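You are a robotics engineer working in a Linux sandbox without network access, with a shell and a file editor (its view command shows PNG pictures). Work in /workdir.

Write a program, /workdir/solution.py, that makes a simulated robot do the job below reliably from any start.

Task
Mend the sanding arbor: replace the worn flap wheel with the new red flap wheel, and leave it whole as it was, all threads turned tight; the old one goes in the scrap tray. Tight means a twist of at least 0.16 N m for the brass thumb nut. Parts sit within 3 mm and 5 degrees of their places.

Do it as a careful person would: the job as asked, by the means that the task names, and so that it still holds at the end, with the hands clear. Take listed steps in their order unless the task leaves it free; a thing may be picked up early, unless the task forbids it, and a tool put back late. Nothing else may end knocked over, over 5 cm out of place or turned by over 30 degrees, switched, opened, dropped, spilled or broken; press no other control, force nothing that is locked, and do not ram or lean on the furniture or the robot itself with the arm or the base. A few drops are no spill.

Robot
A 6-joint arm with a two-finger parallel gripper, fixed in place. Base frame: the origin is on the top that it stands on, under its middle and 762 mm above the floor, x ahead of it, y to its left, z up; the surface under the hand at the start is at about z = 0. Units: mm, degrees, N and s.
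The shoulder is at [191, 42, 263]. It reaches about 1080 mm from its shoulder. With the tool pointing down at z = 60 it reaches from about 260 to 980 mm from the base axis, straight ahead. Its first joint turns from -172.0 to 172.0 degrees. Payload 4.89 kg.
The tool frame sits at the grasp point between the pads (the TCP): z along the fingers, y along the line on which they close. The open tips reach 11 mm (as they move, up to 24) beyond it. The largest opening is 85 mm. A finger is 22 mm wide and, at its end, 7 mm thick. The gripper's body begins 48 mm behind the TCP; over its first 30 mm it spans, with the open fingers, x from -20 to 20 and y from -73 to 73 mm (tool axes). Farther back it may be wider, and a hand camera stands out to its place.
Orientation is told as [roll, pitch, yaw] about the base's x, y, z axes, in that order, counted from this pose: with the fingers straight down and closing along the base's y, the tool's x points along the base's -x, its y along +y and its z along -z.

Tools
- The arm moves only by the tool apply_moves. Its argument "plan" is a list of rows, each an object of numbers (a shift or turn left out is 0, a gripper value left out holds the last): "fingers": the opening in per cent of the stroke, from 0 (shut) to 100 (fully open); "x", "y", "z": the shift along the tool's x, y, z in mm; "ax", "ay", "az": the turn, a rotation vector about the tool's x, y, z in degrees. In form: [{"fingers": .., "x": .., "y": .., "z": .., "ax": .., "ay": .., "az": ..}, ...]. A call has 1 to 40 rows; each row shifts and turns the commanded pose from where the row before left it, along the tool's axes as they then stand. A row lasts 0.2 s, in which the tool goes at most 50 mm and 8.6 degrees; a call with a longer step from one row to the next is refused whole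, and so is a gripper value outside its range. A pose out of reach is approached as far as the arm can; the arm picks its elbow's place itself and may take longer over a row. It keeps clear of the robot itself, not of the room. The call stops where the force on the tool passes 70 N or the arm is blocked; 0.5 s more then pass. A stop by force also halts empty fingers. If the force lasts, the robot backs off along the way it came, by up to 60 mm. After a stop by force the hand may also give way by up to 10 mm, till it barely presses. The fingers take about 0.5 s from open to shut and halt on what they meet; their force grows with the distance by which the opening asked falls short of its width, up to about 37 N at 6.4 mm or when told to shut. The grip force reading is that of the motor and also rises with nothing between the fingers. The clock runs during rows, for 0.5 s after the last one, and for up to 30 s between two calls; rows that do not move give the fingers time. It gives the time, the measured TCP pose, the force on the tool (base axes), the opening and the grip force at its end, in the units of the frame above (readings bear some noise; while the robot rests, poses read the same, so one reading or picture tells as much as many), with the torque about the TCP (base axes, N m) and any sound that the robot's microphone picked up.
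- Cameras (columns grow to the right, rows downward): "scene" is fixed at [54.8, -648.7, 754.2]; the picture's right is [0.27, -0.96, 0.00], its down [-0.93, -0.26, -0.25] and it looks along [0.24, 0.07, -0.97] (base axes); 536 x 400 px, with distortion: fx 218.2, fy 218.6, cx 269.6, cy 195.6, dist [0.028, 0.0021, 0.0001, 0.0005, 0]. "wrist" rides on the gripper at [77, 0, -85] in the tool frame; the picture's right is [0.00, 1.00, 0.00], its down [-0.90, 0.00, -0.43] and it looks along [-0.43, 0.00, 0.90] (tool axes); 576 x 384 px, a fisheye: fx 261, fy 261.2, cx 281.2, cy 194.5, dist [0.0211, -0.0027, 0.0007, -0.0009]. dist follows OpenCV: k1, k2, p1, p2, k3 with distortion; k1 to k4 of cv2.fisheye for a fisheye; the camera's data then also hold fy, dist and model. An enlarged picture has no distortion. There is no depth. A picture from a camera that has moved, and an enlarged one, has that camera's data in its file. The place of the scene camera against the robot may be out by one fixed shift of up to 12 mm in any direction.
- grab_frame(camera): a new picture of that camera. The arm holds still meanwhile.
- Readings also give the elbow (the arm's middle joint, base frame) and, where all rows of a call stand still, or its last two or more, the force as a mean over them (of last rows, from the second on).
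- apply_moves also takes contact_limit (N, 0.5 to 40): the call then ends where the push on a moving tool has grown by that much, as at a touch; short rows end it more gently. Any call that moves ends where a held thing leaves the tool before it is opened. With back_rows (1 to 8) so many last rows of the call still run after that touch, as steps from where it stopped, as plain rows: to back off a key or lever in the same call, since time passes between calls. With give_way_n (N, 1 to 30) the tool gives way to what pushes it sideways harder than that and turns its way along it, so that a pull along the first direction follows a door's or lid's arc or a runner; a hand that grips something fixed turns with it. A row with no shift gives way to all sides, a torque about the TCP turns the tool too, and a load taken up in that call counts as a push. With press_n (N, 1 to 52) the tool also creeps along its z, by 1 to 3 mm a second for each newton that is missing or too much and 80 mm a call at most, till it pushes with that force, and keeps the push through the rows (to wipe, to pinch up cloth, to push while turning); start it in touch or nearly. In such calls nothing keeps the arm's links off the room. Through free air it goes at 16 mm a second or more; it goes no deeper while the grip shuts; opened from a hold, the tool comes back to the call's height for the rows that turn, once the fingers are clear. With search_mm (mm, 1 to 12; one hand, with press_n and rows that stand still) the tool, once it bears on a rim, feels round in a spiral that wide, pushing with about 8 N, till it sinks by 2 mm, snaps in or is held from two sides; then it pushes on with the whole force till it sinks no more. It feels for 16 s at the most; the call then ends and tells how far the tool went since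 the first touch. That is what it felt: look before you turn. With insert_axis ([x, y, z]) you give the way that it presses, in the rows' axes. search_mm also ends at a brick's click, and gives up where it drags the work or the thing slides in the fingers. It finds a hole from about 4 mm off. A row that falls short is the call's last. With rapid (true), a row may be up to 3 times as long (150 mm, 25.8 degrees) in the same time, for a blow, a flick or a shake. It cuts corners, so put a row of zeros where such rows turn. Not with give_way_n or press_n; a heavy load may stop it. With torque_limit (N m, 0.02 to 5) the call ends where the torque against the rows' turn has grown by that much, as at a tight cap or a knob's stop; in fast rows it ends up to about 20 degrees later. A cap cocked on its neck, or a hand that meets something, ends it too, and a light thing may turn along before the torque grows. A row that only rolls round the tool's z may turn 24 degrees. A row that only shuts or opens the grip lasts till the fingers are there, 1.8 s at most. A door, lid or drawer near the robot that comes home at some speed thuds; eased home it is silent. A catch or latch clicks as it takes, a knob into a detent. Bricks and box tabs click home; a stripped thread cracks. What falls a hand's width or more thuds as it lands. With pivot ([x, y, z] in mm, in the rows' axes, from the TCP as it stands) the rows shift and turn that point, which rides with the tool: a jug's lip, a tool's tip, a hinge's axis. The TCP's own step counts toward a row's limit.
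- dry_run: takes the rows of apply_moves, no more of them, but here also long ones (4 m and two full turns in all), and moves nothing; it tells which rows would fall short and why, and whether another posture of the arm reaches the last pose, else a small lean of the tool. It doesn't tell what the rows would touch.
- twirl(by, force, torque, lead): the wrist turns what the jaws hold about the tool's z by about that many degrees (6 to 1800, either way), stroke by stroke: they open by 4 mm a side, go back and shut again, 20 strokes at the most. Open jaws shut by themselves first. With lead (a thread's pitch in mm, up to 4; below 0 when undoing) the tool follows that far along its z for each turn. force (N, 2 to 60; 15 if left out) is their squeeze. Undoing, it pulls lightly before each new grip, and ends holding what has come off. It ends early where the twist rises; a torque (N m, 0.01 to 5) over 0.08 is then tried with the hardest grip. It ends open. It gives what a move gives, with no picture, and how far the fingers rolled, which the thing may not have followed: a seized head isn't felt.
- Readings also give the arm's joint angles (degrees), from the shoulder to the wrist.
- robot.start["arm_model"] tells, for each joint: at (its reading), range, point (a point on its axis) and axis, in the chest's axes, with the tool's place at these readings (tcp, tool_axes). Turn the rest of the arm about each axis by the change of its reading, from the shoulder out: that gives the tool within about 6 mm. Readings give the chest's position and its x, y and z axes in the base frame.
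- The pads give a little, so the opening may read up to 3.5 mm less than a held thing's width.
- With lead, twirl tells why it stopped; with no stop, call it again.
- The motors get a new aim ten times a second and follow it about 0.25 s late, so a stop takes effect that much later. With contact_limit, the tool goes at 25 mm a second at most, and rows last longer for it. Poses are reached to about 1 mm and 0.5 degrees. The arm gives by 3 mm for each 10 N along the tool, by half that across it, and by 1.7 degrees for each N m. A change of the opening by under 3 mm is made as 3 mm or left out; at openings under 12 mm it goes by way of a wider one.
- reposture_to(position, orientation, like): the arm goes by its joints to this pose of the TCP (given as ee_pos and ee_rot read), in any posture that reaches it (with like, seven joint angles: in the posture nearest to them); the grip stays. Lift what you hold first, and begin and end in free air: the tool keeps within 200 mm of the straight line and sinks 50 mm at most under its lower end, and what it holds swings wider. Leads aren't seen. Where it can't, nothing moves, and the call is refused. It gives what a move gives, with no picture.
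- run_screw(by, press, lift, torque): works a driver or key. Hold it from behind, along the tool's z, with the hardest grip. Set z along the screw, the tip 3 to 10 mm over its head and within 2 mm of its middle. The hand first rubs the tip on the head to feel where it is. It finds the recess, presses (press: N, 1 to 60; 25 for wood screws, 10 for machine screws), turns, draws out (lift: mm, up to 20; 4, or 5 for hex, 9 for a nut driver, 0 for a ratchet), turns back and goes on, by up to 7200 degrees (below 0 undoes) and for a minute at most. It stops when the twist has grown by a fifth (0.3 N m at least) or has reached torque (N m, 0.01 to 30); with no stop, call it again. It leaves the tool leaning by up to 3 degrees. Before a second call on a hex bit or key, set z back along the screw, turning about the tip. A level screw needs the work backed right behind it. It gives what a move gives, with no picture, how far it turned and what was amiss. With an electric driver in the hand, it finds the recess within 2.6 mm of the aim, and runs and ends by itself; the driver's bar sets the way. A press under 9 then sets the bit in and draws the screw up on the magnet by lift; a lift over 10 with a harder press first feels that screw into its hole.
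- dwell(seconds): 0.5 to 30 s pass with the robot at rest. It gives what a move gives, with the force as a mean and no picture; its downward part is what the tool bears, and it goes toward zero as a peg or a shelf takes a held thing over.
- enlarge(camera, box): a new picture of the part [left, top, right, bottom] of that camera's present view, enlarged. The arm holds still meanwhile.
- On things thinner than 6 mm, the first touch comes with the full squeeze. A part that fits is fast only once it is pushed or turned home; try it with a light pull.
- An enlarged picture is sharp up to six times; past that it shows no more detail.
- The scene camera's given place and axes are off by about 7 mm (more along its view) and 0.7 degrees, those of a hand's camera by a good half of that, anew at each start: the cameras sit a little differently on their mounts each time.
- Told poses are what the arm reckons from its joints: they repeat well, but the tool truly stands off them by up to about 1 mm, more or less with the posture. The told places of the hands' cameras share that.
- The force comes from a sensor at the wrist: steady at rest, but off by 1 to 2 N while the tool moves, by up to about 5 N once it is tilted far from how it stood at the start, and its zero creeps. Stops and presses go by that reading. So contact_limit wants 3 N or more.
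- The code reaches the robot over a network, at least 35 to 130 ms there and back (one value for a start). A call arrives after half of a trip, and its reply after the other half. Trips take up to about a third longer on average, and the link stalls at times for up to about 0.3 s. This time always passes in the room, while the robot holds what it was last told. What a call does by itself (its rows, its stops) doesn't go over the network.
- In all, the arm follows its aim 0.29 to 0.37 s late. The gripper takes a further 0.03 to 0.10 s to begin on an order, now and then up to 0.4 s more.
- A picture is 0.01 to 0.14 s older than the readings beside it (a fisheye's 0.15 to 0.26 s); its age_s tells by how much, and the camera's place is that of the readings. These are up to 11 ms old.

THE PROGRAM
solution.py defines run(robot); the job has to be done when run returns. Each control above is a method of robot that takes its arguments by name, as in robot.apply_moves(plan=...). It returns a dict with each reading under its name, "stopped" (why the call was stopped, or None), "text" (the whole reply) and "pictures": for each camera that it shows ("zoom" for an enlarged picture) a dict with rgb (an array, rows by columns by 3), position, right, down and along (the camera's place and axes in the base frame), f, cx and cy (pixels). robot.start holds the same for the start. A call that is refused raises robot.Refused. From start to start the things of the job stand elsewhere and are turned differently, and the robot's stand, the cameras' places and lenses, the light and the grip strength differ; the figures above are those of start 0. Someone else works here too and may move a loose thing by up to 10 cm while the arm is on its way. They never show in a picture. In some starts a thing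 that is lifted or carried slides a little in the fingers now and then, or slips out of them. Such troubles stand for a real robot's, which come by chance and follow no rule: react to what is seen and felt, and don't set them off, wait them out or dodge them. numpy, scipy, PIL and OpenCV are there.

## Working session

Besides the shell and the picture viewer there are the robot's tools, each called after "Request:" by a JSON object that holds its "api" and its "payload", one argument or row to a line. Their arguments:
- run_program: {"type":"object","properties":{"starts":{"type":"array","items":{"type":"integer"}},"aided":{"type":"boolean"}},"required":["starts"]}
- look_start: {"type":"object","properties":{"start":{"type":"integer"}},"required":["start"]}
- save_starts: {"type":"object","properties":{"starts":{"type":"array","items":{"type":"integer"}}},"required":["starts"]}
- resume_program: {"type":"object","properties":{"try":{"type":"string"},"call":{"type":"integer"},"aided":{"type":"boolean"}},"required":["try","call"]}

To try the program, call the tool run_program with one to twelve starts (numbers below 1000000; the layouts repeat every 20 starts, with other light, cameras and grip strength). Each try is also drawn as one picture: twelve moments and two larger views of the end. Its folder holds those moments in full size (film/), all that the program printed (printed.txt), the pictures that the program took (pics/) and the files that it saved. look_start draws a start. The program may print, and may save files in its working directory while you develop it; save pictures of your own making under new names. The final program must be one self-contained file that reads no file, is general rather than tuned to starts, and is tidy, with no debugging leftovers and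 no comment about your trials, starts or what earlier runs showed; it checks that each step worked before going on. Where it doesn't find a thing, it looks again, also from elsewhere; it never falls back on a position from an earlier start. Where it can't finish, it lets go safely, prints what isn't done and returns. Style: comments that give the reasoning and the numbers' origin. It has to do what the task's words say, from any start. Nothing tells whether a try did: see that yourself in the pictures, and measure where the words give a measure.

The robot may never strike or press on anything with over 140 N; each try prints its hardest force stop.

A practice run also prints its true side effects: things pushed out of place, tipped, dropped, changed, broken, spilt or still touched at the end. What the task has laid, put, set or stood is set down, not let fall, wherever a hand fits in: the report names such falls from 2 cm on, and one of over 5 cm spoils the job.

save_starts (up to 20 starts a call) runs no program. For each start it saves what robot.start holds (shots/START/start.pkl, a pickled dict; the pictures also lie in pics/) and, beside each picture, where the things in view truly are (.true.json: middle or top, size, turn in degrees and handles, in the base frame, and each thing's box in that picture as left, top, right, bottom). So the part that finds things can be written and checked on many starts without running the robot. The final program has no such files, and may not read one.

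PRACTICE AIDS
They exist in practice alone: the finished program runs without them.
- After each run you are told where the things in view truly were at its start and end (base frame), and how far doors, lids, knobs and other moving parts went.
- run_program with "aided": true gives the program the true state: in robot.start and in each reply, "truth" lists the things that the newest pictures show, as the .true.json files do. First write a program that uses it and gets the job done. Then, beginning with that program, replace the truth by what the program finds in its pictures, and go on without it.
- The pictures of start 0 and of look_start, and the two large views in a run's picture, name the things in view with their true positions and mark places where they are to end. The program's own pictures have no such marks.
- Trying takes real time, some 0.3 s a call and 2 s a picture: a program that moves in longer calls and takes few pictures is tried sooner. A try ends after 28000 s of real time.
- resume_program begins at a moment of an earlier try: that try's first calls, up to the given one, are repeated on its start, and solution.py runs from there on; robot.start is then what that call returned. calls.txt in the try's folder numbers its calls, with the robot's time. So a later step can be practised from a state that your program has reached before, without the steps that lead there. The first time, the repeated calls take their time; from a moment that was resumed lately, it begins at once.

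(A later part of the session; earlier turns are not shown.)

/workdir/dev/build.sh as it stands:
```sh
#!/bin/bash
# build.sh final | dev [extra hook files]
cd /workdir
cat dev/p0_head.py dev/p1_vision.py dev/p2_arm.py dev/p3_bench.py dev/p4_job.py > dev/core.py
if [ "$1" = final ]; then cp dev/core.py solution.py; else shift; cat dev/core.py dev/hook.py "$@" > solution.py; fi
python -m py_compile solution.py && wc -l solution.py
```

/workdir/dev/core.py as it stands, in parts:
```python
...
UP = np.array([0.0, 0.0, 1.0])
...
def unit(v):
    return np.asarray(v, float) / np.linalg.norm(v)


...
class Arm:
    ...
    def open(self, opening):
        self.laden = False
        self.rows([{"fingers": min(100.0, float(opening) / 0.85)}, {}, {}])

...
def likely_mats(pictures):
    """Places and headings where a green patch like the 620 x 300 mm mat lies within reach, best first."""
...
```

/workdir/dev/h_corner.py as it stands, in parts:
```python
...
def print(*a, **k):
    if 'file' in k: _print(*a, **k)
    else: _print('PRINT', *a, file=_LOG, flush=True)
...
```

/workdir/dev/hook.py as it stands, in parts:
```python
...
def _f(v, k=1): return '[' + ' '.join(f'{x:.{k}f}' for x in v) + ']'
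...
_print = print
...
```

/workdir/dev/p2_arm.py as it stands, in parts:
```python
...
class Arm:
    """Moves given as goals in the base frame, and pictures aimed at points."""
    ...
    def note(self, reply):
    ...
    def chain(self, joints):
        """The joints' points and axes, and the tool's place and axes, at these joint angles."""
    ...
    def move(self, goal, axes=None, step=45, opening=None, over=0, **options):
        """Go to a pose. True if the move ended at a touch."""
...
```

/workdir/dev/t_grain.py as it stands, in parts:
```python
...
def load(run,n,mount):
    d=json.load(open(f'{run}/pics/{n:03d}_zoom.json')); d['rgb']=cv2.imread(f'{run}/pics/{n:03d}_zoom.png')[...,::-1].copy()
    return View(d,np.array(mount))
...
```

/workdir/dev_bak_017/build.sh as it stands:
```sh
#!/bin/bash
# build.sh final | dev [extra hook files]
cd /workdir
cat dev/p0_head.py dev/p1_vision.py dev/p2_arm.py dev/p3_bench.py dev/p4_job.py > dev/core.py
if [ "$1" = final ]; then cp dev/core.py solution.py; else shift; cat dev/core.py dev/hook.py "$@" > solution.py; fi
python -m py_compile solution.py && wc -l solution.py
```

Request:
{"api": "run_program", "payload": {
  "starts": [210,211,212,213,214,215,216,217,218,219]
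}}

```text
start 210: the program ran to its end; ended at 658 s after 281 calls; force stops 0; side effects: none; picture: runs/038_start210/film.png
truly, at the start (base frame, mm): red flap wheel middle [225.0, -391.0, 27.0], turned -141.0 degrees; clamping flange middle [145.0, -670.0, 111.0], turned -90.0 degrees; brass thumb nut middle [145.0, -670.0, 125.0], turned -90.0 degrees; worn flap wheel middle [145.0, -670.0, 89.0], turned -90.0 degrees; scrap tray top [145.0, -875.0, 16.0], turned -90.0 degrees; blue flap wheel middle [100.0, -480.0, 27.0], turned -90.0 degrees; arbor holder middle [145.0, -670.0, 69.0], turned -90.0 degrees; flap wheel board middle [200.0, -670.0, 15.0], turned -90.0 degrees
truly, at the end (base frame, mm): red flap wheel middle [146.0, -669.0, 89.0], turned -141.0 degrees; clamping flange middle [146.0, -669.0, 111.0], turned -91.0 degrees; brass thumb nut middle [145.0, -669.0, 125.0], turned -15.0 degrees; worn flap wheel middle [144.0, -874.0, 31.0], turned -91.0 degrees; scrap tray top [145.0, -875.0, 16.0], turned -90.0 degrees; arbor holder middle [145.0, -669.0, 69.0], turned -90.0 degrees; flap wheel board middle [200.0, -670.0, 15.0], turned -90.0 degrees; scrap tray middle [145.0, -875.0, 30.0], turned -90.0 degrees; flap wheel leaflet middle [439.0, -670.0, 143.0], turned -90.0 degrees; blue flap wheel middle [100.0, -480.0, 27.0], turned -90.0 degrees
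truly, parts that move: extraction switch turns from 0 (shut) to 90 (open) degrees: 0 at the start, 0 to 0 on the way, 0 at the end; drill power switch turns from 0 (shut) to 90 (open) degrees: 0 at the start, 0 to 0 on the way, 0 at the end
The arbor has the red wheel, its nut is tight, and the worn wheel lies in the tray.

start 211: the program ran to its end; ended at 690 s after 303 calls; force stops 0; side effects: none; picture: runs/038_start211/film.png
truly, at the start (base frame, mm): red flap wheel middle [267.0, -392.0, 27.0], turned -53.0 degrees; clamping flange middle [245.0, -670.0, 111.0], turned -90.0 degrees; brass thumb nut middle [245.0, -670.0, 125.0], turned -90.0 degrees; worn flap wheel middle [245.0, -670.0, 89.0], turned -90.0 degrees; scrap tray top [245.0, -875.0, 16.0], turned -90.0 degrees; blue flap wheel middle [200.0, -480.0, 27.0], turned -90.0 degrees; arbor holder middle [245.0, -670.0, 69.0], turned -90.0 degrees; flap wheel board middle [300.0, -670.0, 15.0], turned -90.0 degrees
truly, at the end (base frame, mm): red flap wheel middle [245.0, -669.0, 89.0], turned -53.0 degrees; clamping flange middle [245.0, -669.0, 111.0], turned -90.0 degrees; brass thumb nut middle [245.0, -669.0, 125.0], turned -27.0 degrees; worn flap wheel middle [243.0, -872.0, 31.0], turned -90.0 degrees; scrap tray top [245.0, -875.0, 16.0], turned -90.0 degrees; arbor holder middle [245.0, -669.0, 69.0], turned -90.0 degrees; flap wheel board middle [300.0, -670.0, 15.0], turned -90.0 degrees; scrap tray middle [245.0, -875.0, 30.0], turned -90.0 degrees; flap wheel leaflet middle [539.0, -670.0, 143.0], turned -90.0 degrees; blue flap wheel middle [200.0, -480.0, 27.0], turned -90.0 degrees
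truly, parts that move: extraction switch turns from 0 (shut) to 90 (open) degrees: 0 at the start, 0 to 0 on the way, 0 at the end; drill power switch turns from 0 (shut) to 90 (open) degrees: 0 at the start, 0 to 0 on the way, 0 at the end
the red flap wheel is no longer where it was; looking again
The arbor has the red wheel, its nut is tight, and the worn wheel lies in the tray.

start 212: the program ran to its end; ended at 677 s after 279 calls; force stops 0; side effects: none; picture: runs/038_start212/film.png
truly, at the start (base frame, mm): red flap wheel middle [3.0, -732.0, 27.0], turned 8.0 degrees; clamping flange middle [95.0, -720.0, 111.0], turned -90.0 degrees; brass thumb nut middle [95.0, -720.0, 125.0], turned -90.0 degrees; worn flap wheel middle [95.0, -720.0, 89.0], turned -90.0 degrees; scrap tray top [95.0, -925.0, 16.0], turned -90.0 degrees; arbor holder middle [95.0, -720.0, 69.0], turned -90.0 degrees
truly, at the end (base frame, mm): red flap wheel middle [95.0, -718.0, 89.0], turned 6.0 degrees; clamping flange middle [95.0, -718.0, 111.0], turned -92.0 degrees; brass thumb nut middle [95.0, -718.0, 125.0], turned -30.0 degrees; worn flap wheel middle [94.0, -906.0, 31.0], turned -150.0 degrees; scrap tray top [95.0, -925.0, 16.0], turned -90.0 degrees; arbor holder middle [95.0, -718.0, 69.0], turned -93.0 degrees; flap wheel board middle [150.0, -720.0, 15.0], turned -90.0 degrees; scrap tray middle [95.0, -925.0, 30.0], turned -90.0 degrees; flap wheel leaflet middle [389.0, -720.0, 143.0], turned -90.0 degrees; blue flap wheel middle [50.0, -530.0, 27.0], turned -90.0 degrees
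truly, parts that move: extraction switch turns from 0 (shut) to 90 (open) degrees: 0 at the start, 0 to 0 on the way, 0 at the end; drill power switch turns from 0 (shut) to 90 (open) degrees: 0 at the start, 0 to 0 on the way, 0 at the end
The arbor has the red wheel, its nut is tight, and the worn wheel lies in the tray.

start 213: the program ran to its end; ended at 693 s after 297 calls; force stops 0; side effects: none; picture: runs/038_start213/film.png
truly, at the start (base frame, mm): red flap wheel middle [315.0, -338.0, 27.0], turned 157.0 degrees; clamping flange middle [245.0, -620.0, 111.0], turned -90.0 degrees; brass thumb nut middle [245.0, -620.0, 125.0], turned -90.0 degrees; worn flap wheel middle [245.0, -620.0, 89.0], turned -90.0 degrees; scrap tray top [245.0, -825.0, 16.0], turned -90.0 degrees
truly, at the end (base frame, mm): red flap wheel middle [245.0, -619.0, 89.0], turned 153.0 degrees; clamping flange middle [245.0, -619.0, 111.0], turned -86.0 degrees; brass thumb nut middle [245.0, -619.0, 125.0], turned 14.0 degrees; worn flap wheel middle [243.0, -822.0, 31.0], turned -90.0 degrees; scrap tray top [245.0, -826.0, 16.0], turned -90.0 degrees; arbor holder middle [245.0, -619.0, 69.0], turned -91.0 degrees; flap wheel board middle [300.0, -620.0, 15.0], turned -90.0 degrees; scrap tray middle [245.0, -826.0, 30.0], turned -90.0 degrees; flap wheel leaflet middle [545.0, -627.0, 143.0], turned -89.0 degrees; blue flap wheel middle [200.0, -430.0, 27.0], turned -90.0 degrees
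truly, parts that move: extraction switch turns from 0 (shut) to 90 (open) degrees: 0 at the start, 0 to 0 on the way, 0 at the end; drill power switch turns from 0 (shut) to 90 (open) degrees: 0 at the start, 0 to 0 on the way, 0 at the end
the part slipped out of the fingers; looking again
the part slipped out of the fingers; looking again
The arbor has the red wheel, its nut is tight, and the worn wheel lies in the tray.

start 214: the program ran to its end; ended at 669 s after 291 calls; force stops 0; side effects: none; picture: runs/038_start214/film.png
truly, at the start (base frame, mm): red flap wheel middle [210.0, -504.0, 27.0], turned -29.0 degrees; clamping flange middle [95.0, -670.0, 111.0], turned -90.0 degrees; brass thumb nut middle [95.0, -670.0, 125.0], turned -90.0 degrees; worn flap wheel middle [95.0, -670.0, 89.0], turned -90.0 degrees; scrap tray top [95.0, -875.0, 16.0], turned -90.0 degrees; arbor holder middle [95.0, -670.0, 69.0], turned -90.0 degrees; flap wheel board middle [150.0, -670.0, 15.0], turned -90.0 degrees; flap wheel leaflet middle [395.0, -768.0, 143.0], turned -90.0 degrees; extraction switch middle [375.0, -352.0, 46.0], turned to 0.0 degrees (shut 0.0, open 90.0); blue flap wheel middle [50.0, -480.0, 27.0], turned -90.0 degrees; drill power switch middle [375.0, -268.0, 46.0], turned to 0.0 degrees (shut 0.0, open 90.0); drill bit middle [250.0, -219.0, 65.0], turned -90.0 degrees; drill bit middle [250.0, -167.0, 65.0], turned -90.0 degrees
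truly, at the end (base frame, mm): red flap wheel middle [96.0, -669.0, 89.0], turned -27.0 degrees; clamping flange middle [96.0, -669.0, 111.0], turned -94.0 degrees; brass thumb nut middle [96.0, -668.0, 125.0], turned -45.0 degrees; worn flap wheel middle [93.0, -874.0, 31.0], turned -90.0 degrees; scrap tray top [95.0, -875.0, 16.0], turned -90.0 degrees; arbor holder middle [96.0, -668.0, 69.0], turned -90.0 degrees; flap wheel board middle [150.0, -670.0, 15.0], turned -90.0 degrees; scrap tray middle [95.0, -875.0, 30.0], turned -90.0 degrees; flap wheel leaflet middle [395.0, -768.0, 143.0], turned -90.0 degrees; blue flap wheel middle [50.0, -480.0, 27.0], turned -90.0 degrees
truly, parts that move: extraction switch turns from 0 (shut) to 90 (open) degrees: 0 at the start, 0 to 0 on the way, 0 at the end; drill power switch turns from 0 (shut) to 90 (open) degrees: 0 at the start, 0 to 0 on the way, 0 at the end
the part slipped out of the fingers; looking again
the part slipped out of the fingers; looking again
The arbor has the red wheel, its nut is tight, and the worn wheel lies in the tray.

start 215: the program ran to its end; ended at 681 s after 274 calls; force stops 0; side effects: none; picture: runs/038_start215/film.png
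truly, at the start (base frame, mm): red flap wheel middle [293.0, -515.0, 27.0], turned -116.0 degrees; clamping flange middle [145.0, -720.0, 111.0], turned -90.0 degrees; brass thumb nut middle [145.0, -720.0, 125.0], turned -90.0 degrees; worn flap wheel middle [145.0, -720.0, 89.0], turned -90.0 degrees; scrap tray top [145.0, -925.0, 16.0], turned -90.0 degrees; drill bit middle [300.0, -269.0, 65.0], turned -90.0 degrees; drill bit middle [300.0, -217.0, 65.0], turned -90.0 degrees; drill bit middle [300.0, -191.0, 65.0], turned -90.0 degrees; drill power switch middle [425.0, -318.0, 46.0], turned to 0.0 degrees (shut 0.0, open 90.0); extraction switch middle [425.0, -402.0, 46.0], turned to 0.0 degrees (shut 0.0, open 90.0); bit stand middle [300.0, -230.0, 20.0], turned -90.0 degrees; blue flap wheel middle [100.0, -530.0, 27.0], turned -90.0 degrees
truly, at the end (base frame, mm): red flap wheel middle [145.0, -720.0, 89.0], turned -116.0 degrees; clamping flange middle [145.0, -720.0, 111.0], turned -100.0 degrees; brass thumb nut middle [145.0, -719.0, 125.0], turned -84.0 degrees; worn flap wheel middle [144.0, -907.0, 31.0], turned -150.0 degrees; scrap tray top [145.0, -925.0, 16.0], turned -90.0 degrees; arbor holder middle [145.0, -719.0, 69.0], turned -90.0 degrees; flap wheel board middle [200.0, -720.0, 15.0], turned -90.0 degrees; scrap tray middle [145.0, -925.0, 30.0], turned -90.0 degrees; flap wheel leaflet middle [440.0, -720.0, 143.0], turned -90.0 degrees; blue flap wheel middle [100.0, -530.0, 27.0], turned -90.0 degrees; plywood strip middle [494.0, -765.0, 576.0], turned -92.0 degrees
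truly, parts that move: drill power switch turns from 0 (shut) to 90 (open) degrees: 0 at the start, 0 to 0 on the way, 0 at the end; extraction switch turns from 0 (shut) to 90 (open) degrees: 0 at the start, 0 to 0 on the way, 0 at the end
The arbor has the red wheel, its nut is tight, and the worn wheel lies in the tray.

start 216: the program ran to its end; ended at 12 s after 10 calls; force stops 0; side effects: none; picture: runs/038_start216/film.png
truly, at the start (base frame, mm): red flap wheel middle [191.0, -467.0, 27.0], turned -156.0 degrees; clamping flange middle [195.0, -570.0, 111.0], turned -90.0 degrees; brass thumb nut middle [195.0, -570.0, 125.0], turned -90.0 degrees; worn flap wheel middle [195.0, -570.0, 89.0], turned -90.0 degrees; scrap tray top [195.0, -775.0, 16.0], turned -90.0 degrees
truly, at the end (base frame, mm): red flap wheel middle [191.0, -467.0, 27.0], turned -156.0 degrees; clamping flange middle [195.0, -570.0, 111.0], turned -90.0 degrees; brass thumb nut middle [195.0, -570.0, 125.0], turned -90.0 degrees; worn flap wheel middle [195.0, -570.0, 89.0], turned -90.0 degrees; scrap tray top [195.0, -775.0, 16.0], turned -90.0 degrees
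it found no way there; nothing moved; looking again
Stopped: the hand didn't get to its goal. Not done: find the mat and the tray, find the arbor, take off the nut, take off the flange, put the worn wheel in the tray, put on the red wheel, put on the flange, put on the nut and turn it tight, check the whole.

start 217: the program ran to its end; ended at 748 s after 344 calls; force stops 0; side effects: none; picture: runs/038_start217/film.png
truly, at the start (base frame, mm): red flap wheel middle [217.0, -388.0, 27.0], turned -71.0 degrees; clamping flange middle [145.0, -670.0, 111.0], turned -90.0 degrees; brass thumb nut middle [145.0, -670.0, 125.0], turned -90.0 degrees; worn flap wheel middle [145.0, -670.0, 89.0], turned -90.0 degrees; scrap tray top [145.0, -875.0, 16.0], turned -90.0 degrees; arbor holder middle [145.0, -670.0, 69.0], turned -90.0 degrees; blue flap wheel middle [100.0, -480.0, 27.0], turned -90.0 degrees; flap wheel board middle [200.0, -670.0, 15.0], turned -90.0 degrees; scrap tray middle [145.0, -875.0, 30.0], turned -90.0 degrees
truly, at the end (base frame, mm): red flap wheel middle [145.0, -667.0, 89.0], turned -77.0 degrees; clamping flange middle [145.0, -667.0, 111.0], turned -90.0 degrees; brass thumb nut middle [145.0, -667.0, 125.0], turned 101.0 degrees; worn flap wheel middle [143.0, -869.0, 31.0], turned -90.0 degrees; scrap tray top [145.0, -875.0, 16.0], turned -90.0 degrees; arbor holder middle [145.0, -667.0, 69.0], turned -91.0 degrees; flap wheel board middle [200.0, -670.0, 15.0], turned -90.0 degrees; scrap tray middle [145.0, -875.0, 30.0], turned -90.0 degrees; flap wheel leaflet middle [439.0, -670.0, 143.0], turned -90.0 degrees; blue flap wheel middle [100.0, -480.0, 27.0], turned -90.0 degrees
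truly, parts that move: extraction switch turns from 0 (shut) to 90 (open) degrees: 0 at the start, 0 to 0 on the way, 0 at the end; drill power switch turns from 0 (shut) to 90 (open) degrees: 0 at the start, 0 to 0 on the way, 0 at the end
the part slipped out of the fingers; looking again
The arbor has the red wheel, its nut is tight, and the worn wheel lies in the tray.

start 218: the program ran to its end; ended at 648 s after 274 calls; force stops 0; side effects: none; picture: runs/038_start218/film.png
truly, at the start (base frame, mm): red flap wheel middle [83.0, 552.0, 27.0], turned -122.0 degrees; clamping flange middle [265.0, 612.0, 111.0], turned 45.0 degrees; brass thumb nut middle [265.0, 612.0, 125.0], turned 45.0 degrees; worn flap wheel middle [265.0, 612.0, 89.0], turned 45.0 degrees; scrap tray top [410.0, 757.0, 16.0], turned 45.0 degrees; blue flap wheel middle [163.0, 445.0, 27.0], turned 45.0 degrees; arbor holder middle [265.0, 612.0, 69.0], turned 45.0 degrees; flap wheel board middle [226.0, 651.0, 15.0], turned 45.0 degrees
truly, at the end (base frame, mm): red flap wheel middle [264.0, 611.0, 89.0], turned -122.0 degrees; clamping flange middle [264.0, 611.0, 111.0], turned 45.0 degrees; brass thumb nut middle [264.0, 611.0, 125.0], turned 127.0 degrees; worn flap wheel middle [409.0, 755.0, 31.0], turned 45.0 degrees; scrap tray top [410.0, 757.0, 16.0], turned 45.0 degrees; arbor holder middle [264.0, 611.0, 69.0], turned 45.0 degrees; flap wheel board middle [226.0, 651.0, 15.0], turned 45.0 degrees; scrap tray middle [410.0, 757.0, 30.0], turned 45.0 degrees; flap wheel leaflet middle [57.0, 820.0, 143.0], turned 45.0 degrees; blue flap wheel middle [163.0, 445.0, 27.0], turned 45.0 degrees; plywood strip middle [49.0, 912.0, 576.0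], turned 45.0 degrees
truly, parts that move: extraction switch turns from 0 (shut) to 90 (open) degrees: 0 at the start, 0 to 0 on the way, 0 at the end; drill power switch turns from 0 (shut) to 90 (open) degrees: 0 at the start, 0 to 0 on the way, 0 at the end
The arbor has the red wheel, its nut is tight, and the worn wheel lies in the tray.

start 219: the program ran to its end; ended at 679 s after 275 calls; force stops 0; side effects: none; picture: runs/038_start219/film.png
truly, at the start (base frame, mm): red flap wheel middle [328.0, -578.0, 27.0], turned -3.0 degrees; clamping flange middle [245.0, -620.0, 111.0], turned -90.0 degrees; brass thumb nut middle [245.0, -620.0, 125.0], turned -90.0 degrees; worn flap wheel middle [245.0, -620.0, 89.0], turned -90.0 degrees; scrap tray top [245.0, -825.0, 16.0], turned -90.0 degrees; drill bit middle [400.0, -169.0, 65.0], turned -90.0 degrees; extraction switch middle [525.0, -302.0, 46.0], turned to 0.0 degrees (shut 0.0, open 90.0); drill bit middle [400.0, -117.0, 65.0], turned -90.0 degrees; drill power switch middle [525.0, -218.0, 46.0], turned to 0.0 degrees (shut 0.0, open 90.0); drill bit middle [400.0, -91.0, 65.0], turned -90.0 degrees; bit stand middle [400.0, -130.0, 20.0], turned -90.0 degrees; blue flap wheel middle [200.0, -430.0, 27.0], turned -90.0 degrees; flap wheel leaflet middle [540.0, -620.0, 143.0], turned -90.0 degrees
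truly, at the end (base frame, mm): red flap wheel middle [245.0, -619.0, 89.0], turned 147.0 degrees; clamping flange middle [245.0, -619.0, 111.0], turned -91.0 degrees; brass thumb nut middle [245.0, -618.0, 125.0], turned 8.0 degrees; worn flap wheel middle [245.0, -821.0, 31.0], turned -90.0 degrees; scrap tray top [245.0, -825.0, 16.0], turned -90.0 degrees; arbor holder middle [245.0, -618.0, 69.0], turned -90.0 degrees; flap wheel board middle [300.0, -620.0, 15.0], turned -90.0 degrees; scrap tray middle [245.0, -825.0, 30.0], turned -90.0 degrees; flap wheel leaflet middle [540.0, -620.0, 143.0], turned -90.0 degrees; blue flap wheel middle [200.0, -430.0, 27.0], turned -90.0 degrees; plywood strip middle [599.0, -676.0, 576.0], turned -92.0 degrees
truly, parts that move: extraction switch turns from 0 (shut) to 90 (open) degrees: 0 at the start, 0 to 0 on the way, 0 at the end; drill power switch turns from 0 (shut) to 90 (open) degrees: 0 at the start, 0 to 0 on the way, 0 at the end; top bench drawer slides from 0 (shut) to 400 (open) mm: 0 at the start, 0 to 0 on the way, 0 at the end
The arbor has the red wheel, its nut is tight, and the worn wheel lies in the tray.
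```

View /workdir/runs/038_start216/film.png

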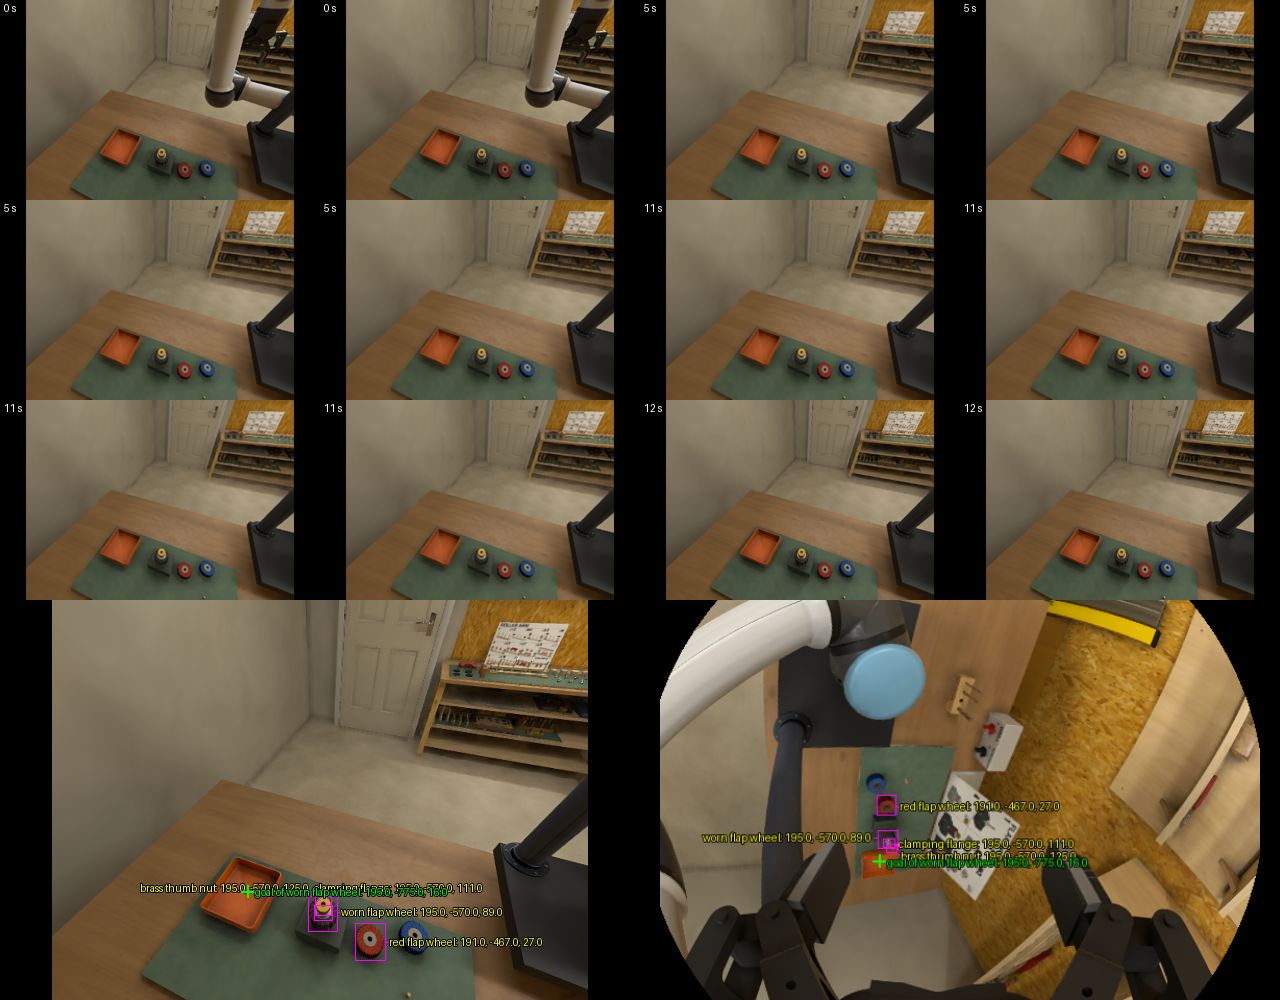

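Request:
{"api": "save_starts", "payload": {
  "starts": [216,236,256,276,296,316,336,356,376,396,221,222,223,224,225,226,227,228,229,230]
}}

```text
shots/216: start.pkl, pics/000_scene.true.json, pics/000_wrist.true.json
shots/236: start.pkl, pics/000_scene.true.json, pics/000_wrist.true.json
shots/256: start.pkl, pics/000_scene.true.json, pics/000_wrist.true.json
shots/276: start.pkl, pics/000_scene.true.json, pics/000_wrist.true.json
shots/296: start.pkl, pics/000_scene.true.json, pics/000_wrist.true.json
shots/316: start.pkl, pics/000_scene.true.json, pics/000_wrist.true.json
shots/336: start.pkl, pics/000_scene.true.json, pics/000_wrist.true.json
shots/356: start.pkl, pics/000_scene.true.json, pics/000_wrist.true.json
shots/376: start.pkl, pics/000_scene.true.json, pics/000_wrist.true.json
shots/396: start.pkl, pics/000_scene.true.json, pics/000_wrist.true.json
shots/221: start.pkl, pics/000_scene.true.json, pics/000_wrist.true.json
shots/222: start.pkl, pics/000_scene.true.json, pics/000_wrist.true.json
shots/223: start.pkl, pics/000_scene.true.json, pics/000_wrist.true.json
shots/224: start.pkl, pics/000_scene.true.json, pics/000_wrist.true.json
shots/225: start.pkl, pics/000_scene.true.json, pics/000_wrist.true.json
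shots/226: start.pkl, pics/000_scene.true.json, pics/000_wrist.true.json
shots/227: start.pkl, pics/000_scene.true.json, pics/000_wrist.true.json
shots/228: start.pkl, pics/000_scene.true.json, pics/000_wrist.true.json
shots/229: start.pkl, pics/000_scene.true.json, pics/000_wrist.true.json
shots/230: start.pkl, pics/000_scene.true.json, pics/000_wrist.true.json
```

```bash
cd /workdir; cat runs/038_start216/calls.txt; python - <<'EOF'
import pickle,glob,os
for d in sorted(glob.glob('shots/*'), key=lambda d:int(os.path.basename(d))):
    s=pickle.load(open(d+'/start.pkl','rb'))
    if s['joint angles'][1] < -35 or abs(s['joint angles'][5]-90)>5: print(d, s['joint angles'], s['ee_pos'], s['ee_rot'])
print(len(glob.glob('shots/*')))
EOF
```

```text
1 1.8 s apply_moves
2 4.0 s reposture_to
3 5.1 s apply_moves
4 6.4 s apply_moves
5 7.5 s apply_moves
6 8.8 s apply_moves
7 9.8 s apply_moves
8 11.1 s apply_moves
9 12.1 s apply_moves
shots/16 [82.0, -91.4, 0.0, 81.9, -9.4, 90.0, 82.1] [-126.7, -367.0, 397.3] [0.1, 0.0, 0.0]
shots/62 [81.7, -91.4, 0.0, 81.9, -9.5, 90.0, 81.7] [-128.9, -366.0, 397.3] [0.0, 0.0, 0.0]
shots/100 [73.5, -91.1, 0.0, 80.5, -10.7, 90.0, 73.5] [-181.6, -343.1, 397.7] [0.0, 0.0, 0.0]
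shots/103 [77.8, -91.3, 0.0, 81.1, -10.0, 89.9, 77.8] [-154.6, -356.0, 397.7] [0.2, 0.0, 0.0]
shots/107 [83.8, -91.4, 0.0, 82.4, -9.2, 90.0, 83.6] [-115.3, -370.1, 397.5] [-0.2, 0.0, 0.1]
shots/109 [79.6, -91.3, 0.0, 81.6, -9.8, 90.0, 79.6] [-142.4, -360.6, 397.6] [0.0, 0.0, -0.1]
shots/112 [72.5, -91.1, 0.0, 80.3, -10.8, 90.0, 72.6] [-187.2, -339.7, 398.0] [0.0, 0.0, 0.0]
shots/216 [77.6, -91.2, 0.0, 81.1, -10.1, 90.1, 77.5] [-155.4, -355.7, 397.9] [0.0, -0.1, 0.0]
shots/223 [84.0, -91.5, 0.0, 82.3, -9.1, 90.0, 84.1] [-113.9, -371.0, 396.9] [0.1, 0.0, -0.1]
shots/230 [83.4, -91.5, 0.0, 82.2, -9.2, 90.0, 83.4] [-117.8, -369.6, 396.8] [0.2, 0.0, 0.0]
shots/276 [76.3, -91.2, 0.0, 81.0, -10.2, 90.0, 76.3] [-163.7, -351.6, 397.6] [0.0, 0.0, 0.0]
60
```

```bash
cd /workdir; cat > dev/h_unf.py <<'EOF'

def run(robot):
    arm = Arm(robot)
    middle, heading = next(likely_mats(list(robot.start["pictures"].values())))
    arm.move(arm.tcp + 120 * UP)
    first, last = arm.joints[0], np.degrees(np.arctan2(middle[1], middle[0]))
    _print('first', first, 'last %.0f' % last, arm.joints, arm.tcp)
    def go(base, sh, el):
        like = [float(q) for q in (base, sh, 0, el, sh + el, 90, base)]
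        p = arm.chain(like)[2]
        try:
            t0 = _S.get('t', 0)
            r = arm.note(robot.reposture_to(position=p.tolist(), orientation=[0, 0, 0], like=like))
            _print('ok', '%.0f' % base, sh, el, _f(p, 0), _f(arm.joints, 0), 't', r['t'], r['stopped'])
            return True
        except robot.Refused as e:
            _print('NO', '%.0f' % base, sh, el, _f(p, 0), str(e)[:60])
            return False
    bases = np.linspace(first, last, int(abs(last - first) / 40) + 2)[1:]
    for i, b in enumerate(bases):
        if i == 0:
            go(b, -15, 90); continue
        for db, sh, el in ((0, -28, 112), (0, -28, 112), (0, -35, 115), (0, -35, 125), (0, -25, 100), (10, -28, 112), (-10, -28, 112), (20, -28, 112)):
            if go(b + db, sh, el): break
EOF
dev/build.sh dev dev/h_unf.py; grep -n "unfold" -A14 dev_bak_017/p2_arm.py | head -30
```

```text
1629 solution.py
161:    def unfold(self, toward):
162-        """An arm that reaches backward over its shoulder can't stretch far: swing it round to face a point.
163-
164-        It goes by upright, drawn-in postures 40 degrees apart, which keep the hand high above the bench.
165-        """
166-        if self.joints[1] > -50:
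167-            return
168-        self.move(self.tcp + 120 * UP)
169-        first, last = self.joints[0], np.degrees(np.arctan2(toward[1], toward[0]))
170-        for count, base in enumerate(np.linspace(first, last, int(abs(last - first) / 40) + 2)[1:]):
171-            like = [float(q) for q in (base, *((-28, 0, 112, 84) if count else (-15, 0, 90, 75)), 90, base)]
172-            self.note(self.robot.reposture_to(position=self.chain(like)[2].tolist(), orientation=[0, 0, 0], like=like))
173-        self.aim = hand_down(0)
```

Request:
{"api": "run_program", "payload": {
  "starts": [216,276,223,112],
  "aided": true
}}

```text
start 216: the program ran to its end; ended at 10 s after 5 calls; force stops 0; side effects: none; picture: runs/040_start216/film.png
truly, at the start (base frame, mm): red flap wheel middle [191.0, -467.0, 27.0], turned -156.0 degrees; clamping flange middle [195.0, -570.0, 111.0], turned -90.0 degrees; brass thumb nut middle [195.0, -570.0, 125.0], turned -90.0 degrees; worn flap wheel middle [195.0, -570.0, 89.0], turned -90.0 degrees; scrap tray top [195.0, -775.0, 16.0], turned -90.0 degrees
truly, at the end (base frame, mm): red flap wheel middle [191.0, -467.0, 27.0], turned -156.0 degrees; clamping flange middle [195.0, -570.0, 111.0], turned -90.0 degrees; brass thumb nut middle [195.0, -570.0, 125.0], turned -90.0 degrees; worn flap wheel middle [195.0, -570.0, 89.0], turned -90.0 degrees; scrap tray top [195.0, -775.0, 16.0], turned -90.0 degrees; drill bit middle [350.0, -119.0, 65.0], turned -90.0 degrees; drill bit middle [350.0, -67.0, 65.0], turned -90.0 degrees; drill bit middle [350.0, -41.0, 65.0], turned -90.0 degrees; extraction switch middle [475.0, -252.0, 46.0], turned to 0.0 degrees (shut 0.0, open 90.0); drill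 power switch middle [475.0, -168.0, 46.0], turned to 0.0 degrees (shut 0.0, open 90.0); bit stand middle [350.0, -80.0, 20.0], turned -90.0 degrees
truly, parts that move: drill power switch turns from 0 (shut) to 90 (open) degrees: 0 at the start, 0 to 0 on the way, 0 at the end; extraction switch turns from 0 (shut) to 90 (open) degrees: 0 at the start, 0 to 0 on the way, 0 at the end
first 77.6 last -67 [ 77.6 -74.4   0.   62.1 -12.3  90.1  77.5] [-155.3 -355.3  518. ]
ok 41 -15 90 [248 344 533] [41 -15 0 90 75 90 42] t 5.2 None
ok 5 -28 112 [337 160 437] [5 -28 0 112 84 90 5] t 6.8 None
ok -31 -28 112 [378 -34 437] [-31 -28 0 112 84 90 -31] t 8.4 None
ok -67 -28 112 [297 -215 437] [-67 -28 0 112 84 90 -67] t 10.1 None

start 276: the program ran to its end; ended at 10 s after 5 calls; force stops 0; side effects: none; picture: runs/040_start276/film.png
truly, at the start (base frame, mm): red flap wheel middle [191.0, -467.0, 27.0], turned -156.0 degrees; clamping flange middle [195.0, -570.0, 111.0], turned -90.0 degrees; brass thumb nut middle [195.0, -570.0, 125.0], turned -90.0 degrees; worn flap wheel middle [195.0, -570.0, 89.0], turned -90.0 degrees; scrap tray top [195.0, -775.0, 16.0], turned -90.0 degrees
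truly, at the end (base frame, mm): red flap wheel middle [191.0, -467.0, 27.0], turned -156.0 degrees; clamping flange middle [195.0, -570.0, 111.0], turned -90.0 degrees; brass thumb nut middle [195.0, -570.0, 125.0], turned -90.0 degrees; worn flap wheel middle [195.0, -570.0, 89.0], turned -90.0 degrees; scrap tray top [195.0, -775.0, 16.0], turned -90.0 degrees; drill bit middle [350.0, -119.0, 65.0], turned -90.0 degrees; drill bit middle [350.0, -67.0, 65.0], turned -90.0 degrees; drill bit middle [350.0, -41.0, 65.0], turned -90.0 degrees; extraction switch middle [475.0, -252.0, 46.0], turned to 0.0 degrees (shut 0.0, open 90.0); drill power switch middle [475.0, -168.0, 46.0], turned to 0.0 degrees (shut 0.0, open 90.0); bit stand middle [350.0, -80.0, 20.0], turned -90.0 degrees
truly, parts that move: drill power switch turns from 0 (shut) to 90 (open) degrees: 0 at the start, 0 to 0 on the way, 0 at the end; extraction switch turns from 0 (shut) to 90 (open) degrees: 0 at the start, 0 to 0 on the way, 0 at the end
first 76.3 last -66 [ 76.3 -74.5   0.   61.9 -12.5  90.   76.4] [-163.6 -351.3  517.5]
ok 41 -15 90 [252 342 533] [41 -15 0 90 75 90 41] t 5.1 None
ok 5 -28 112 [337 159 437] [5 -28 0 112 84 90 5] t 6.8 None
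ok -30 -28 112 [378 -32 437] [-31 -28 0 112 84 90 -30] t 8.5 None
ok -66 -28 112 [300 -211 437] [-66 -28 0 112 84 90 -66] t 10.2 None

start 223: the program ran to its end; ended at 10 s after 5 calls; force stops 0; side effects: none; picture: runs/040_start223/film.png
truly, at the start (base frame, mm): red flap wheel middle [298.0, -518.0, 27.0], turned -30.0 degrees; clamping flange middle [195.0, -670.0, 111.0], turned -90.0 degrees; brass thumb nut middle [195.0, -670.0, 125.0], turned -90.0 degrees; worn flap wheel middle [195.0, -670.0, 89.0], turned -90.0 degrees; scrap tray top [195.0, -875.0, 16.0], turned -90.0 degrees
truly, at the end (base frame, mm): red flap wheel middle [298.0, -518.0, 27.0], turned -30.0 degrees; clamping flange middle [195.0, -670.0, 111.0], turned -90.0 degrees; brass thumb nut middle [195.0, -670.0, 125.0], turned -90.0 degrees; worn flap wheel middle [195.0, -670.0, 89.0], turned -90.0 degrees; scrap tray top [195.0, -875.0, 16.0], turned -90.0 degrees; drill bit middle [350.0, -219.0, 65.0], turned -90.0 degrees; drill bit middle [350.0, -167.0, 65.0], turned -90.0 degrees; drill bit middle [350.0, -141.0, 65.0], turned -90.0 degrees; bit stand middle [350.0, -180.0, 20.0], turned -90.0 degrees; drill power switch middle [475.0, -268.0, 46.0], turned to 0.0 degrees (shut 0.0, open 90.0)
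truly, parts that move: drill power switch turns from 0 (shut) to 90 (open) degrees: 0 at the start, 0 to 0 on the way, 0 at the end
first 84.0 last -69 [ 84.  -74.8   0.   63.5 -11.2  90.   84.1] [-113.5 -370.8  516.6]
ok 46 -15 90 [221 358 533] [46 -15 0 90 75 90 46] t 5.3 None
ok 8 -28 112 [330 171 438] [8 -28 0 112 84 90 8] t 6.9 None
ok -31 -28 112 [378 -32 438] [-31 -28 0 112 84 90 -30] t 8.5 None
ok -69 -28 112 [290 -222 438] [-69 -28 0 112 84 90 -69] t 10.1 None

start 112: the program ran to its end; ended at 11 s after 5 calls; force stops 0; side effects: none; picture: runs/040_start112/film.png
truly, at the start (base frame, mm): red flap wheel middle [3.0, -732.0, 27.0], turned 8.0 degrees; clamping flange middle [95.0, -720.0, 111.0], turned -90.0 degrees; brass thumb nut middle [95.0, -720.0, 125.0], turned -90.0 degrees; worn flap wheel middle [95.0, -720.0, 89.0], turned -90.0 degrees; scrap tray top [95.0, -925.0, 16.0], turned -90.0 degrees
truly, at the end (base frame, mm): red flap wheel middle [3.0, -732.0, 27.0], turned 8.0 degrees; clamping flange middle [95.0, -720.0, 111.0], turned -90.0 degrees; brass thumb nut middle [95.0, -720.0, 125.0], turned -90.0 degrees; worn flap wheel middle [95.0, -720.0, 89.0], turned -90.0 degrees; scrap tray top [95.0, -925.0, 16.0], turned -90.0 degrees; drill bit middle [250.0, -269.0, 65.0], turned -90.0 degrees; drill bit middle [250.0, -217.0, 65.0], turned -90.0 degrees; drill bit middle [250.0, -191.0, 65.0], turned -90.0 degrees; drill power switch middle [375.0, -318.0, 46.0], turned to 0.0 degrees (shut 0.0, open 90.0); bit stand middle [250.0, -230.0, 20.0], turned -90.0 degrees; extraction switch middle [375.0, -402.0, 46.0], turned to 0.0 degrees (shut 0.0, open 90.0)
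truly, parts that move: drill power switch turns from 0 (shut) to 90 (open) degrees: 0 at the start, 0 to 0 on the way, 0 at the end; extraction switch turns from 0 (shut) to 90 (open) degrees: 0 at the start, 0 to 0 on the way, 0 at the end
first 72.6 last -79 [ 72.6 -74.2   0.   61.1 -13.1  90.   72.6] [-186.9 -339.6  518.4]
ok 35 -15 90 [286 320 533] [35 -15 0 90 75 90 35] t 6.4 None
ok -3 -28 112 [357 118 437] [-3 -28 0 112 84 90 -3] t 8.0 None
ok -41 -28 112 [367 -89 437] [-41 -28 0 112 84 90 -41] t 9.7 None
ok -79 -28 112 [248 -258 437] [-79 -28 0 112 84 90 -79] t 11.3 None
```

```bash
cd /workdir; cat runs/040_start216/calls.txt; ls runs/038_start216/* ; cat > solution.py <<'EOF'
def run(robot):
    for k, v in robot.start.items():
        if k not in ('pictures', 'arm_model', 'truth'): print(k, str(v)[:700])
EOF
```

```text
1 1.8 s apply_moves
2 5.2 s reposture_to
3 6.8 s reposture_to
4 8.4 s reposture_to
5 10.1 s reposture_to
runs/038_start216/calls.txt
runs/038_start216/film.png
runs/038_start216/printed.txt
runs/038_start216/solution.py

runs/038_start216/film:
00_0s.png
01_0s.png
02_5s.png
03_5s.png
04_5s.png
05_5s.png
06_11s.png
07_11s.png
08_11s.png
09_11s.png
10_12s.png
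11_12s.png

runs/038_start216/pics:
000_scene.json
000_scene.png
000_wrist.json
000_wrist.png
```

Request:
{"api": "resume_program", "payload": {
  "try": "runs/038_start216",
  "call": 2
}}

```text
start 216: the program ran to its end; ended at 4 s after 0 calls; force stops 0; side effects: none; picture: runs/041_start216/film.png
truly, at the start (base frame, mm): red flap wheel middle [191.0, -467.0, 27.0], turned -156.0 degrees; clamping flange middle [195.0, -570.0, 111.0], turned -90.0 degrees; brass thumb nut middle [195.0, -570.0, 125.0], turned -90.0 degrees; worn flap wheel middle [195.0, -570.0, 89.0], turned -90.0 degrees; scrap tray top [195.0, -775.0, 16.0], turned -90.0 degrees
truly, at the end (base frame, mm): red flap wheel middle [191.0, -467.0, 27.0], turned -156.0 degrees; clamping flange middle [195.0, -570.0, 111.0], turned -90.0 degrees; brass thumb nut middle [195.0, -570.0, 125.0], turned -90.0 degrees; worn flap wheel middle [195.0, -570.0, 89.0], turned -90.0 degrees; scrap tray top [195.0, -775.0, 16.0], turned -90.0 degrees
stopped the arm was blocked; the commanded pose is now the measured one
text t: 4.0
ee_pos: [4.7, 18.2, 637.3]
ee_rot: [25.1, -16.9, -80.7]
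ft_force: [-0.4, -0.5, 0.2]
moment: [0.04, -0.01, 0.05]
gripper_width: 85.2
gripper_force: 0.1
joint angles: [27.4, -62.8, 0.0, 87.9, 45.4, 112.5, 100.2]
elbow: [-278.9, -168.2, 457.0]
the forearm leant on something, up to 123 N
chest position: [0.1, 0.0, 263.0]
chest axes: [[1.0, -0.0001, 0.0], [0.0001, 1.0, 0.0001], [0.0, -0.0001, 1.0]]
hardest press of base, trunk or arm so far: 105 N
stops so far: 1
stopped: the arm was blocked; the commanded pose is now the measured one
t 4.0
ee_pos [4.7, 18.2, 637.3]
ee_rot [25.1, -16.9, -80.7]
ft_force [-0.4, -0.5, 0.2]
moment [0.04, -0.01, 0.05]
gripper_width 85.2
gripper_force 0.1
joint angles [27.4, -62.8, 0.0, 87.9, 45.4, 112.5, 100.2]
elbow [-278.9, -168.2, 457.0]
the forearm leant on something, up to 123 N 
chest position [0.1, 0.0, 263.0]
chest axes [[1.0, -0.0001, 0.0], [0.0001, 1.0, 0.0001], [0.0, -0.0001, 1.0]]
hardest press of base, trunk or arm so far 105 N
stops so far 1
```

```bash
cd /workdir; cp solution_037.bak solution.py; cat > /tmp/t2.py <<'EOF'
import pickle, sys, numpy as np, glob, os
sys.path.insert(0,'dev')
from core import *
class R: pass
np.set_printoptions(suppress=True, linewidth=200)
for n in (216, 16, 62, 100, 103, 107, 109, 112, 223, 230, 276, 0, 1, 18, 118):
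    s=pickle.load(open(f'shots/{n}/start.pkl','rb')); print(n, s['joint angles'][0], s['pictures']['scene']['position'], s['elbow'])
r=R(); r.start=pickle.load(open('shots/216/start.pkl','rb')); r.start.setdefault('stopped',None)
a=Arm(r)
def dev(q0,q1):
    q0,q1=np.array(q0,float),np.array(q1,float)
    P=np.array([a.chain(q0+(q1-q0)*t)[2] for t in np.linspace(0,1,21)])
    d=unit(P[-1]-P[0]); v=P-P[0]; off=np.linalg.norm(v-np.outer(v@d,d),axis=1)
    return off.max().round(0), (P[:,2].min()-min(P[0,2],P[-1,2])).round(0)
q0=[77.6,-74.4,0,62.1,-12.3,90,77.5]; q1=[41.5,-15,0,90,75,90,41.5]
print('first step', dev(q0,q1))
print('second', dev(q1,[5,-28,0,112,84,90,5]))
for t in np.linspace(0,1,6):
    q=np.array(q0)+(np.array(q1)-q0)*t; pts,_,tcp,_=a.chain(q); print(q.round(0), pts[[1,3,4,5]].round(0).tolist(), tcp.round(0))
q=[27.4,-62.8,0,87.9,45.4,112.5,100.2]; pts,_,tcp,_=a.chain(q); print('blocked', pts[[1,3,4,5]].round(0).tolist(), tcp.round(0))
EOF
python /tmp/t2.py; ls runs/041_start216 runs/041_start216/*
```

```text
216 77.6 [ 386.4 -505.2  599.8] [-37.9, -413.0, 253.9]
16 82.0 [391.  632.3 770.2] [-6.1, -420.1, 253.0]
62 81.7 [220.5 479.9 613.7] [-8.1, -419.0, 253.0]
100 73.5 [ 387.2 -652.8  758.4] [-68.0, -405.2, 254.9]
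103 77.8 [402.2 629.9 613.5] [-36.9, -413.9, 253.9]
107 83.8 [387.9 485.  767.7] [6.8, -421.9, 253.1]
109 79.6 [ 389.7 -502.6  756.7] [-24.0, -417.1, 253.0]
112 72.5 [ 40.4 632.6 769.9] [-74.1, -402.7, 255.1]
223 84.0 [407.4 633.1 765.6] [8.0, -422.1, 252.1]
230 83.4 [393.  482.2 767.4] [4.0, -421.1, 251.9]
276 76.3 [ 54.9 480.8 770.3] [-46.9, -410.9, 253.8]
0 -72.2 [  54.8 -648.7  754.2] [42.9, 77.0, 681.2]
1 -64.5 [ 225.8 -648.9  754.5] [79.0, -23.1, 687.0]
18 37.9 [ 58.4 493.9 596.5] [27.0, -16.9, 685.9]
118 23.1 [ 56.4 493.5 755.8] [127.8, 37.0, 680.8]
first step (np.float64(181.0), np.float64(0.0))
second (np.float64(17.0), np.float64(0.0))
[ 78. -74.   0.  62. -12.  90.  78.] [[-75.0, 30.0, 263.0], [-35.0, -398.0, 377.0], [-53.0, -480.0, 760.0], [-177.0, -453.0, 760.0]] [-155. -355.  518.]
[ 70. -63.   0.  68.   5.  90.  70.] [[-70.0, 46.0, 263.0], [-73.0, -353.0, 459.0], [-61.0, -320.0, 850.0], [-181.0, -277.0, 850.0]] [-147. -183.  607.]
[ 63. -51.   0.  73.  23.  90.  63.] [[-63.0, 62.0, 263.0], [-95.0, -290.0, 533.0], [-26.0, -156.0, 894.0], [-140.0, -98.0, 894.0]] [-95.  -9. 652.]
[ 56. -39.   0.  79.  40.  90.  56.] [[-54.0, 77.0, 263.0], [-95.0, -217.0, 594.0], [47.0, -7.0, 894.0], [-59.0, 64.0, 894.0]] [ -3. 146. 652.]
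[ 49. -27.   0.  84.  58.  90.  49.] [[-44.0, 91.0, 263.0], [-72.0, -140.0, 642.0], [146.0, 109.0, 852.0], [51.0, 193.0, 852.0]] [117. 268. 610.]
[ 42. -15.   0.  90.  75.  90.  42.] [[-31.0, 103.0, 263.0], [-27.0, -68.0, 673.0], [257.0, 183.0, 775.0], [172.0, 278.0, 775.0]] [247. 344. 533.]
blocked [[-4.0, 122.0, 263.0], [-279.0, -168.0, 457.0], [-131.0, -91.0, 812.0], [-190.0, 22.0, 812.0]] [  5.  18. 637.]
runs/041_start216/calls.txt
runs/041_start216/film.png
runs/041_start216/printed.txt
runs/041_start216/solution.py

runs/041_start216:
calls.txt
film
film.png
printed.txt
solution.py

runs/041_start216/film:
00_0s.png
01_0s.png
02_0s.png
03_0s.png
04_0s.png
05_0s.png
06_4s.png
07_4s.png
08_4s.png
09_4s.png
10_4s.png
11_4s.png
```

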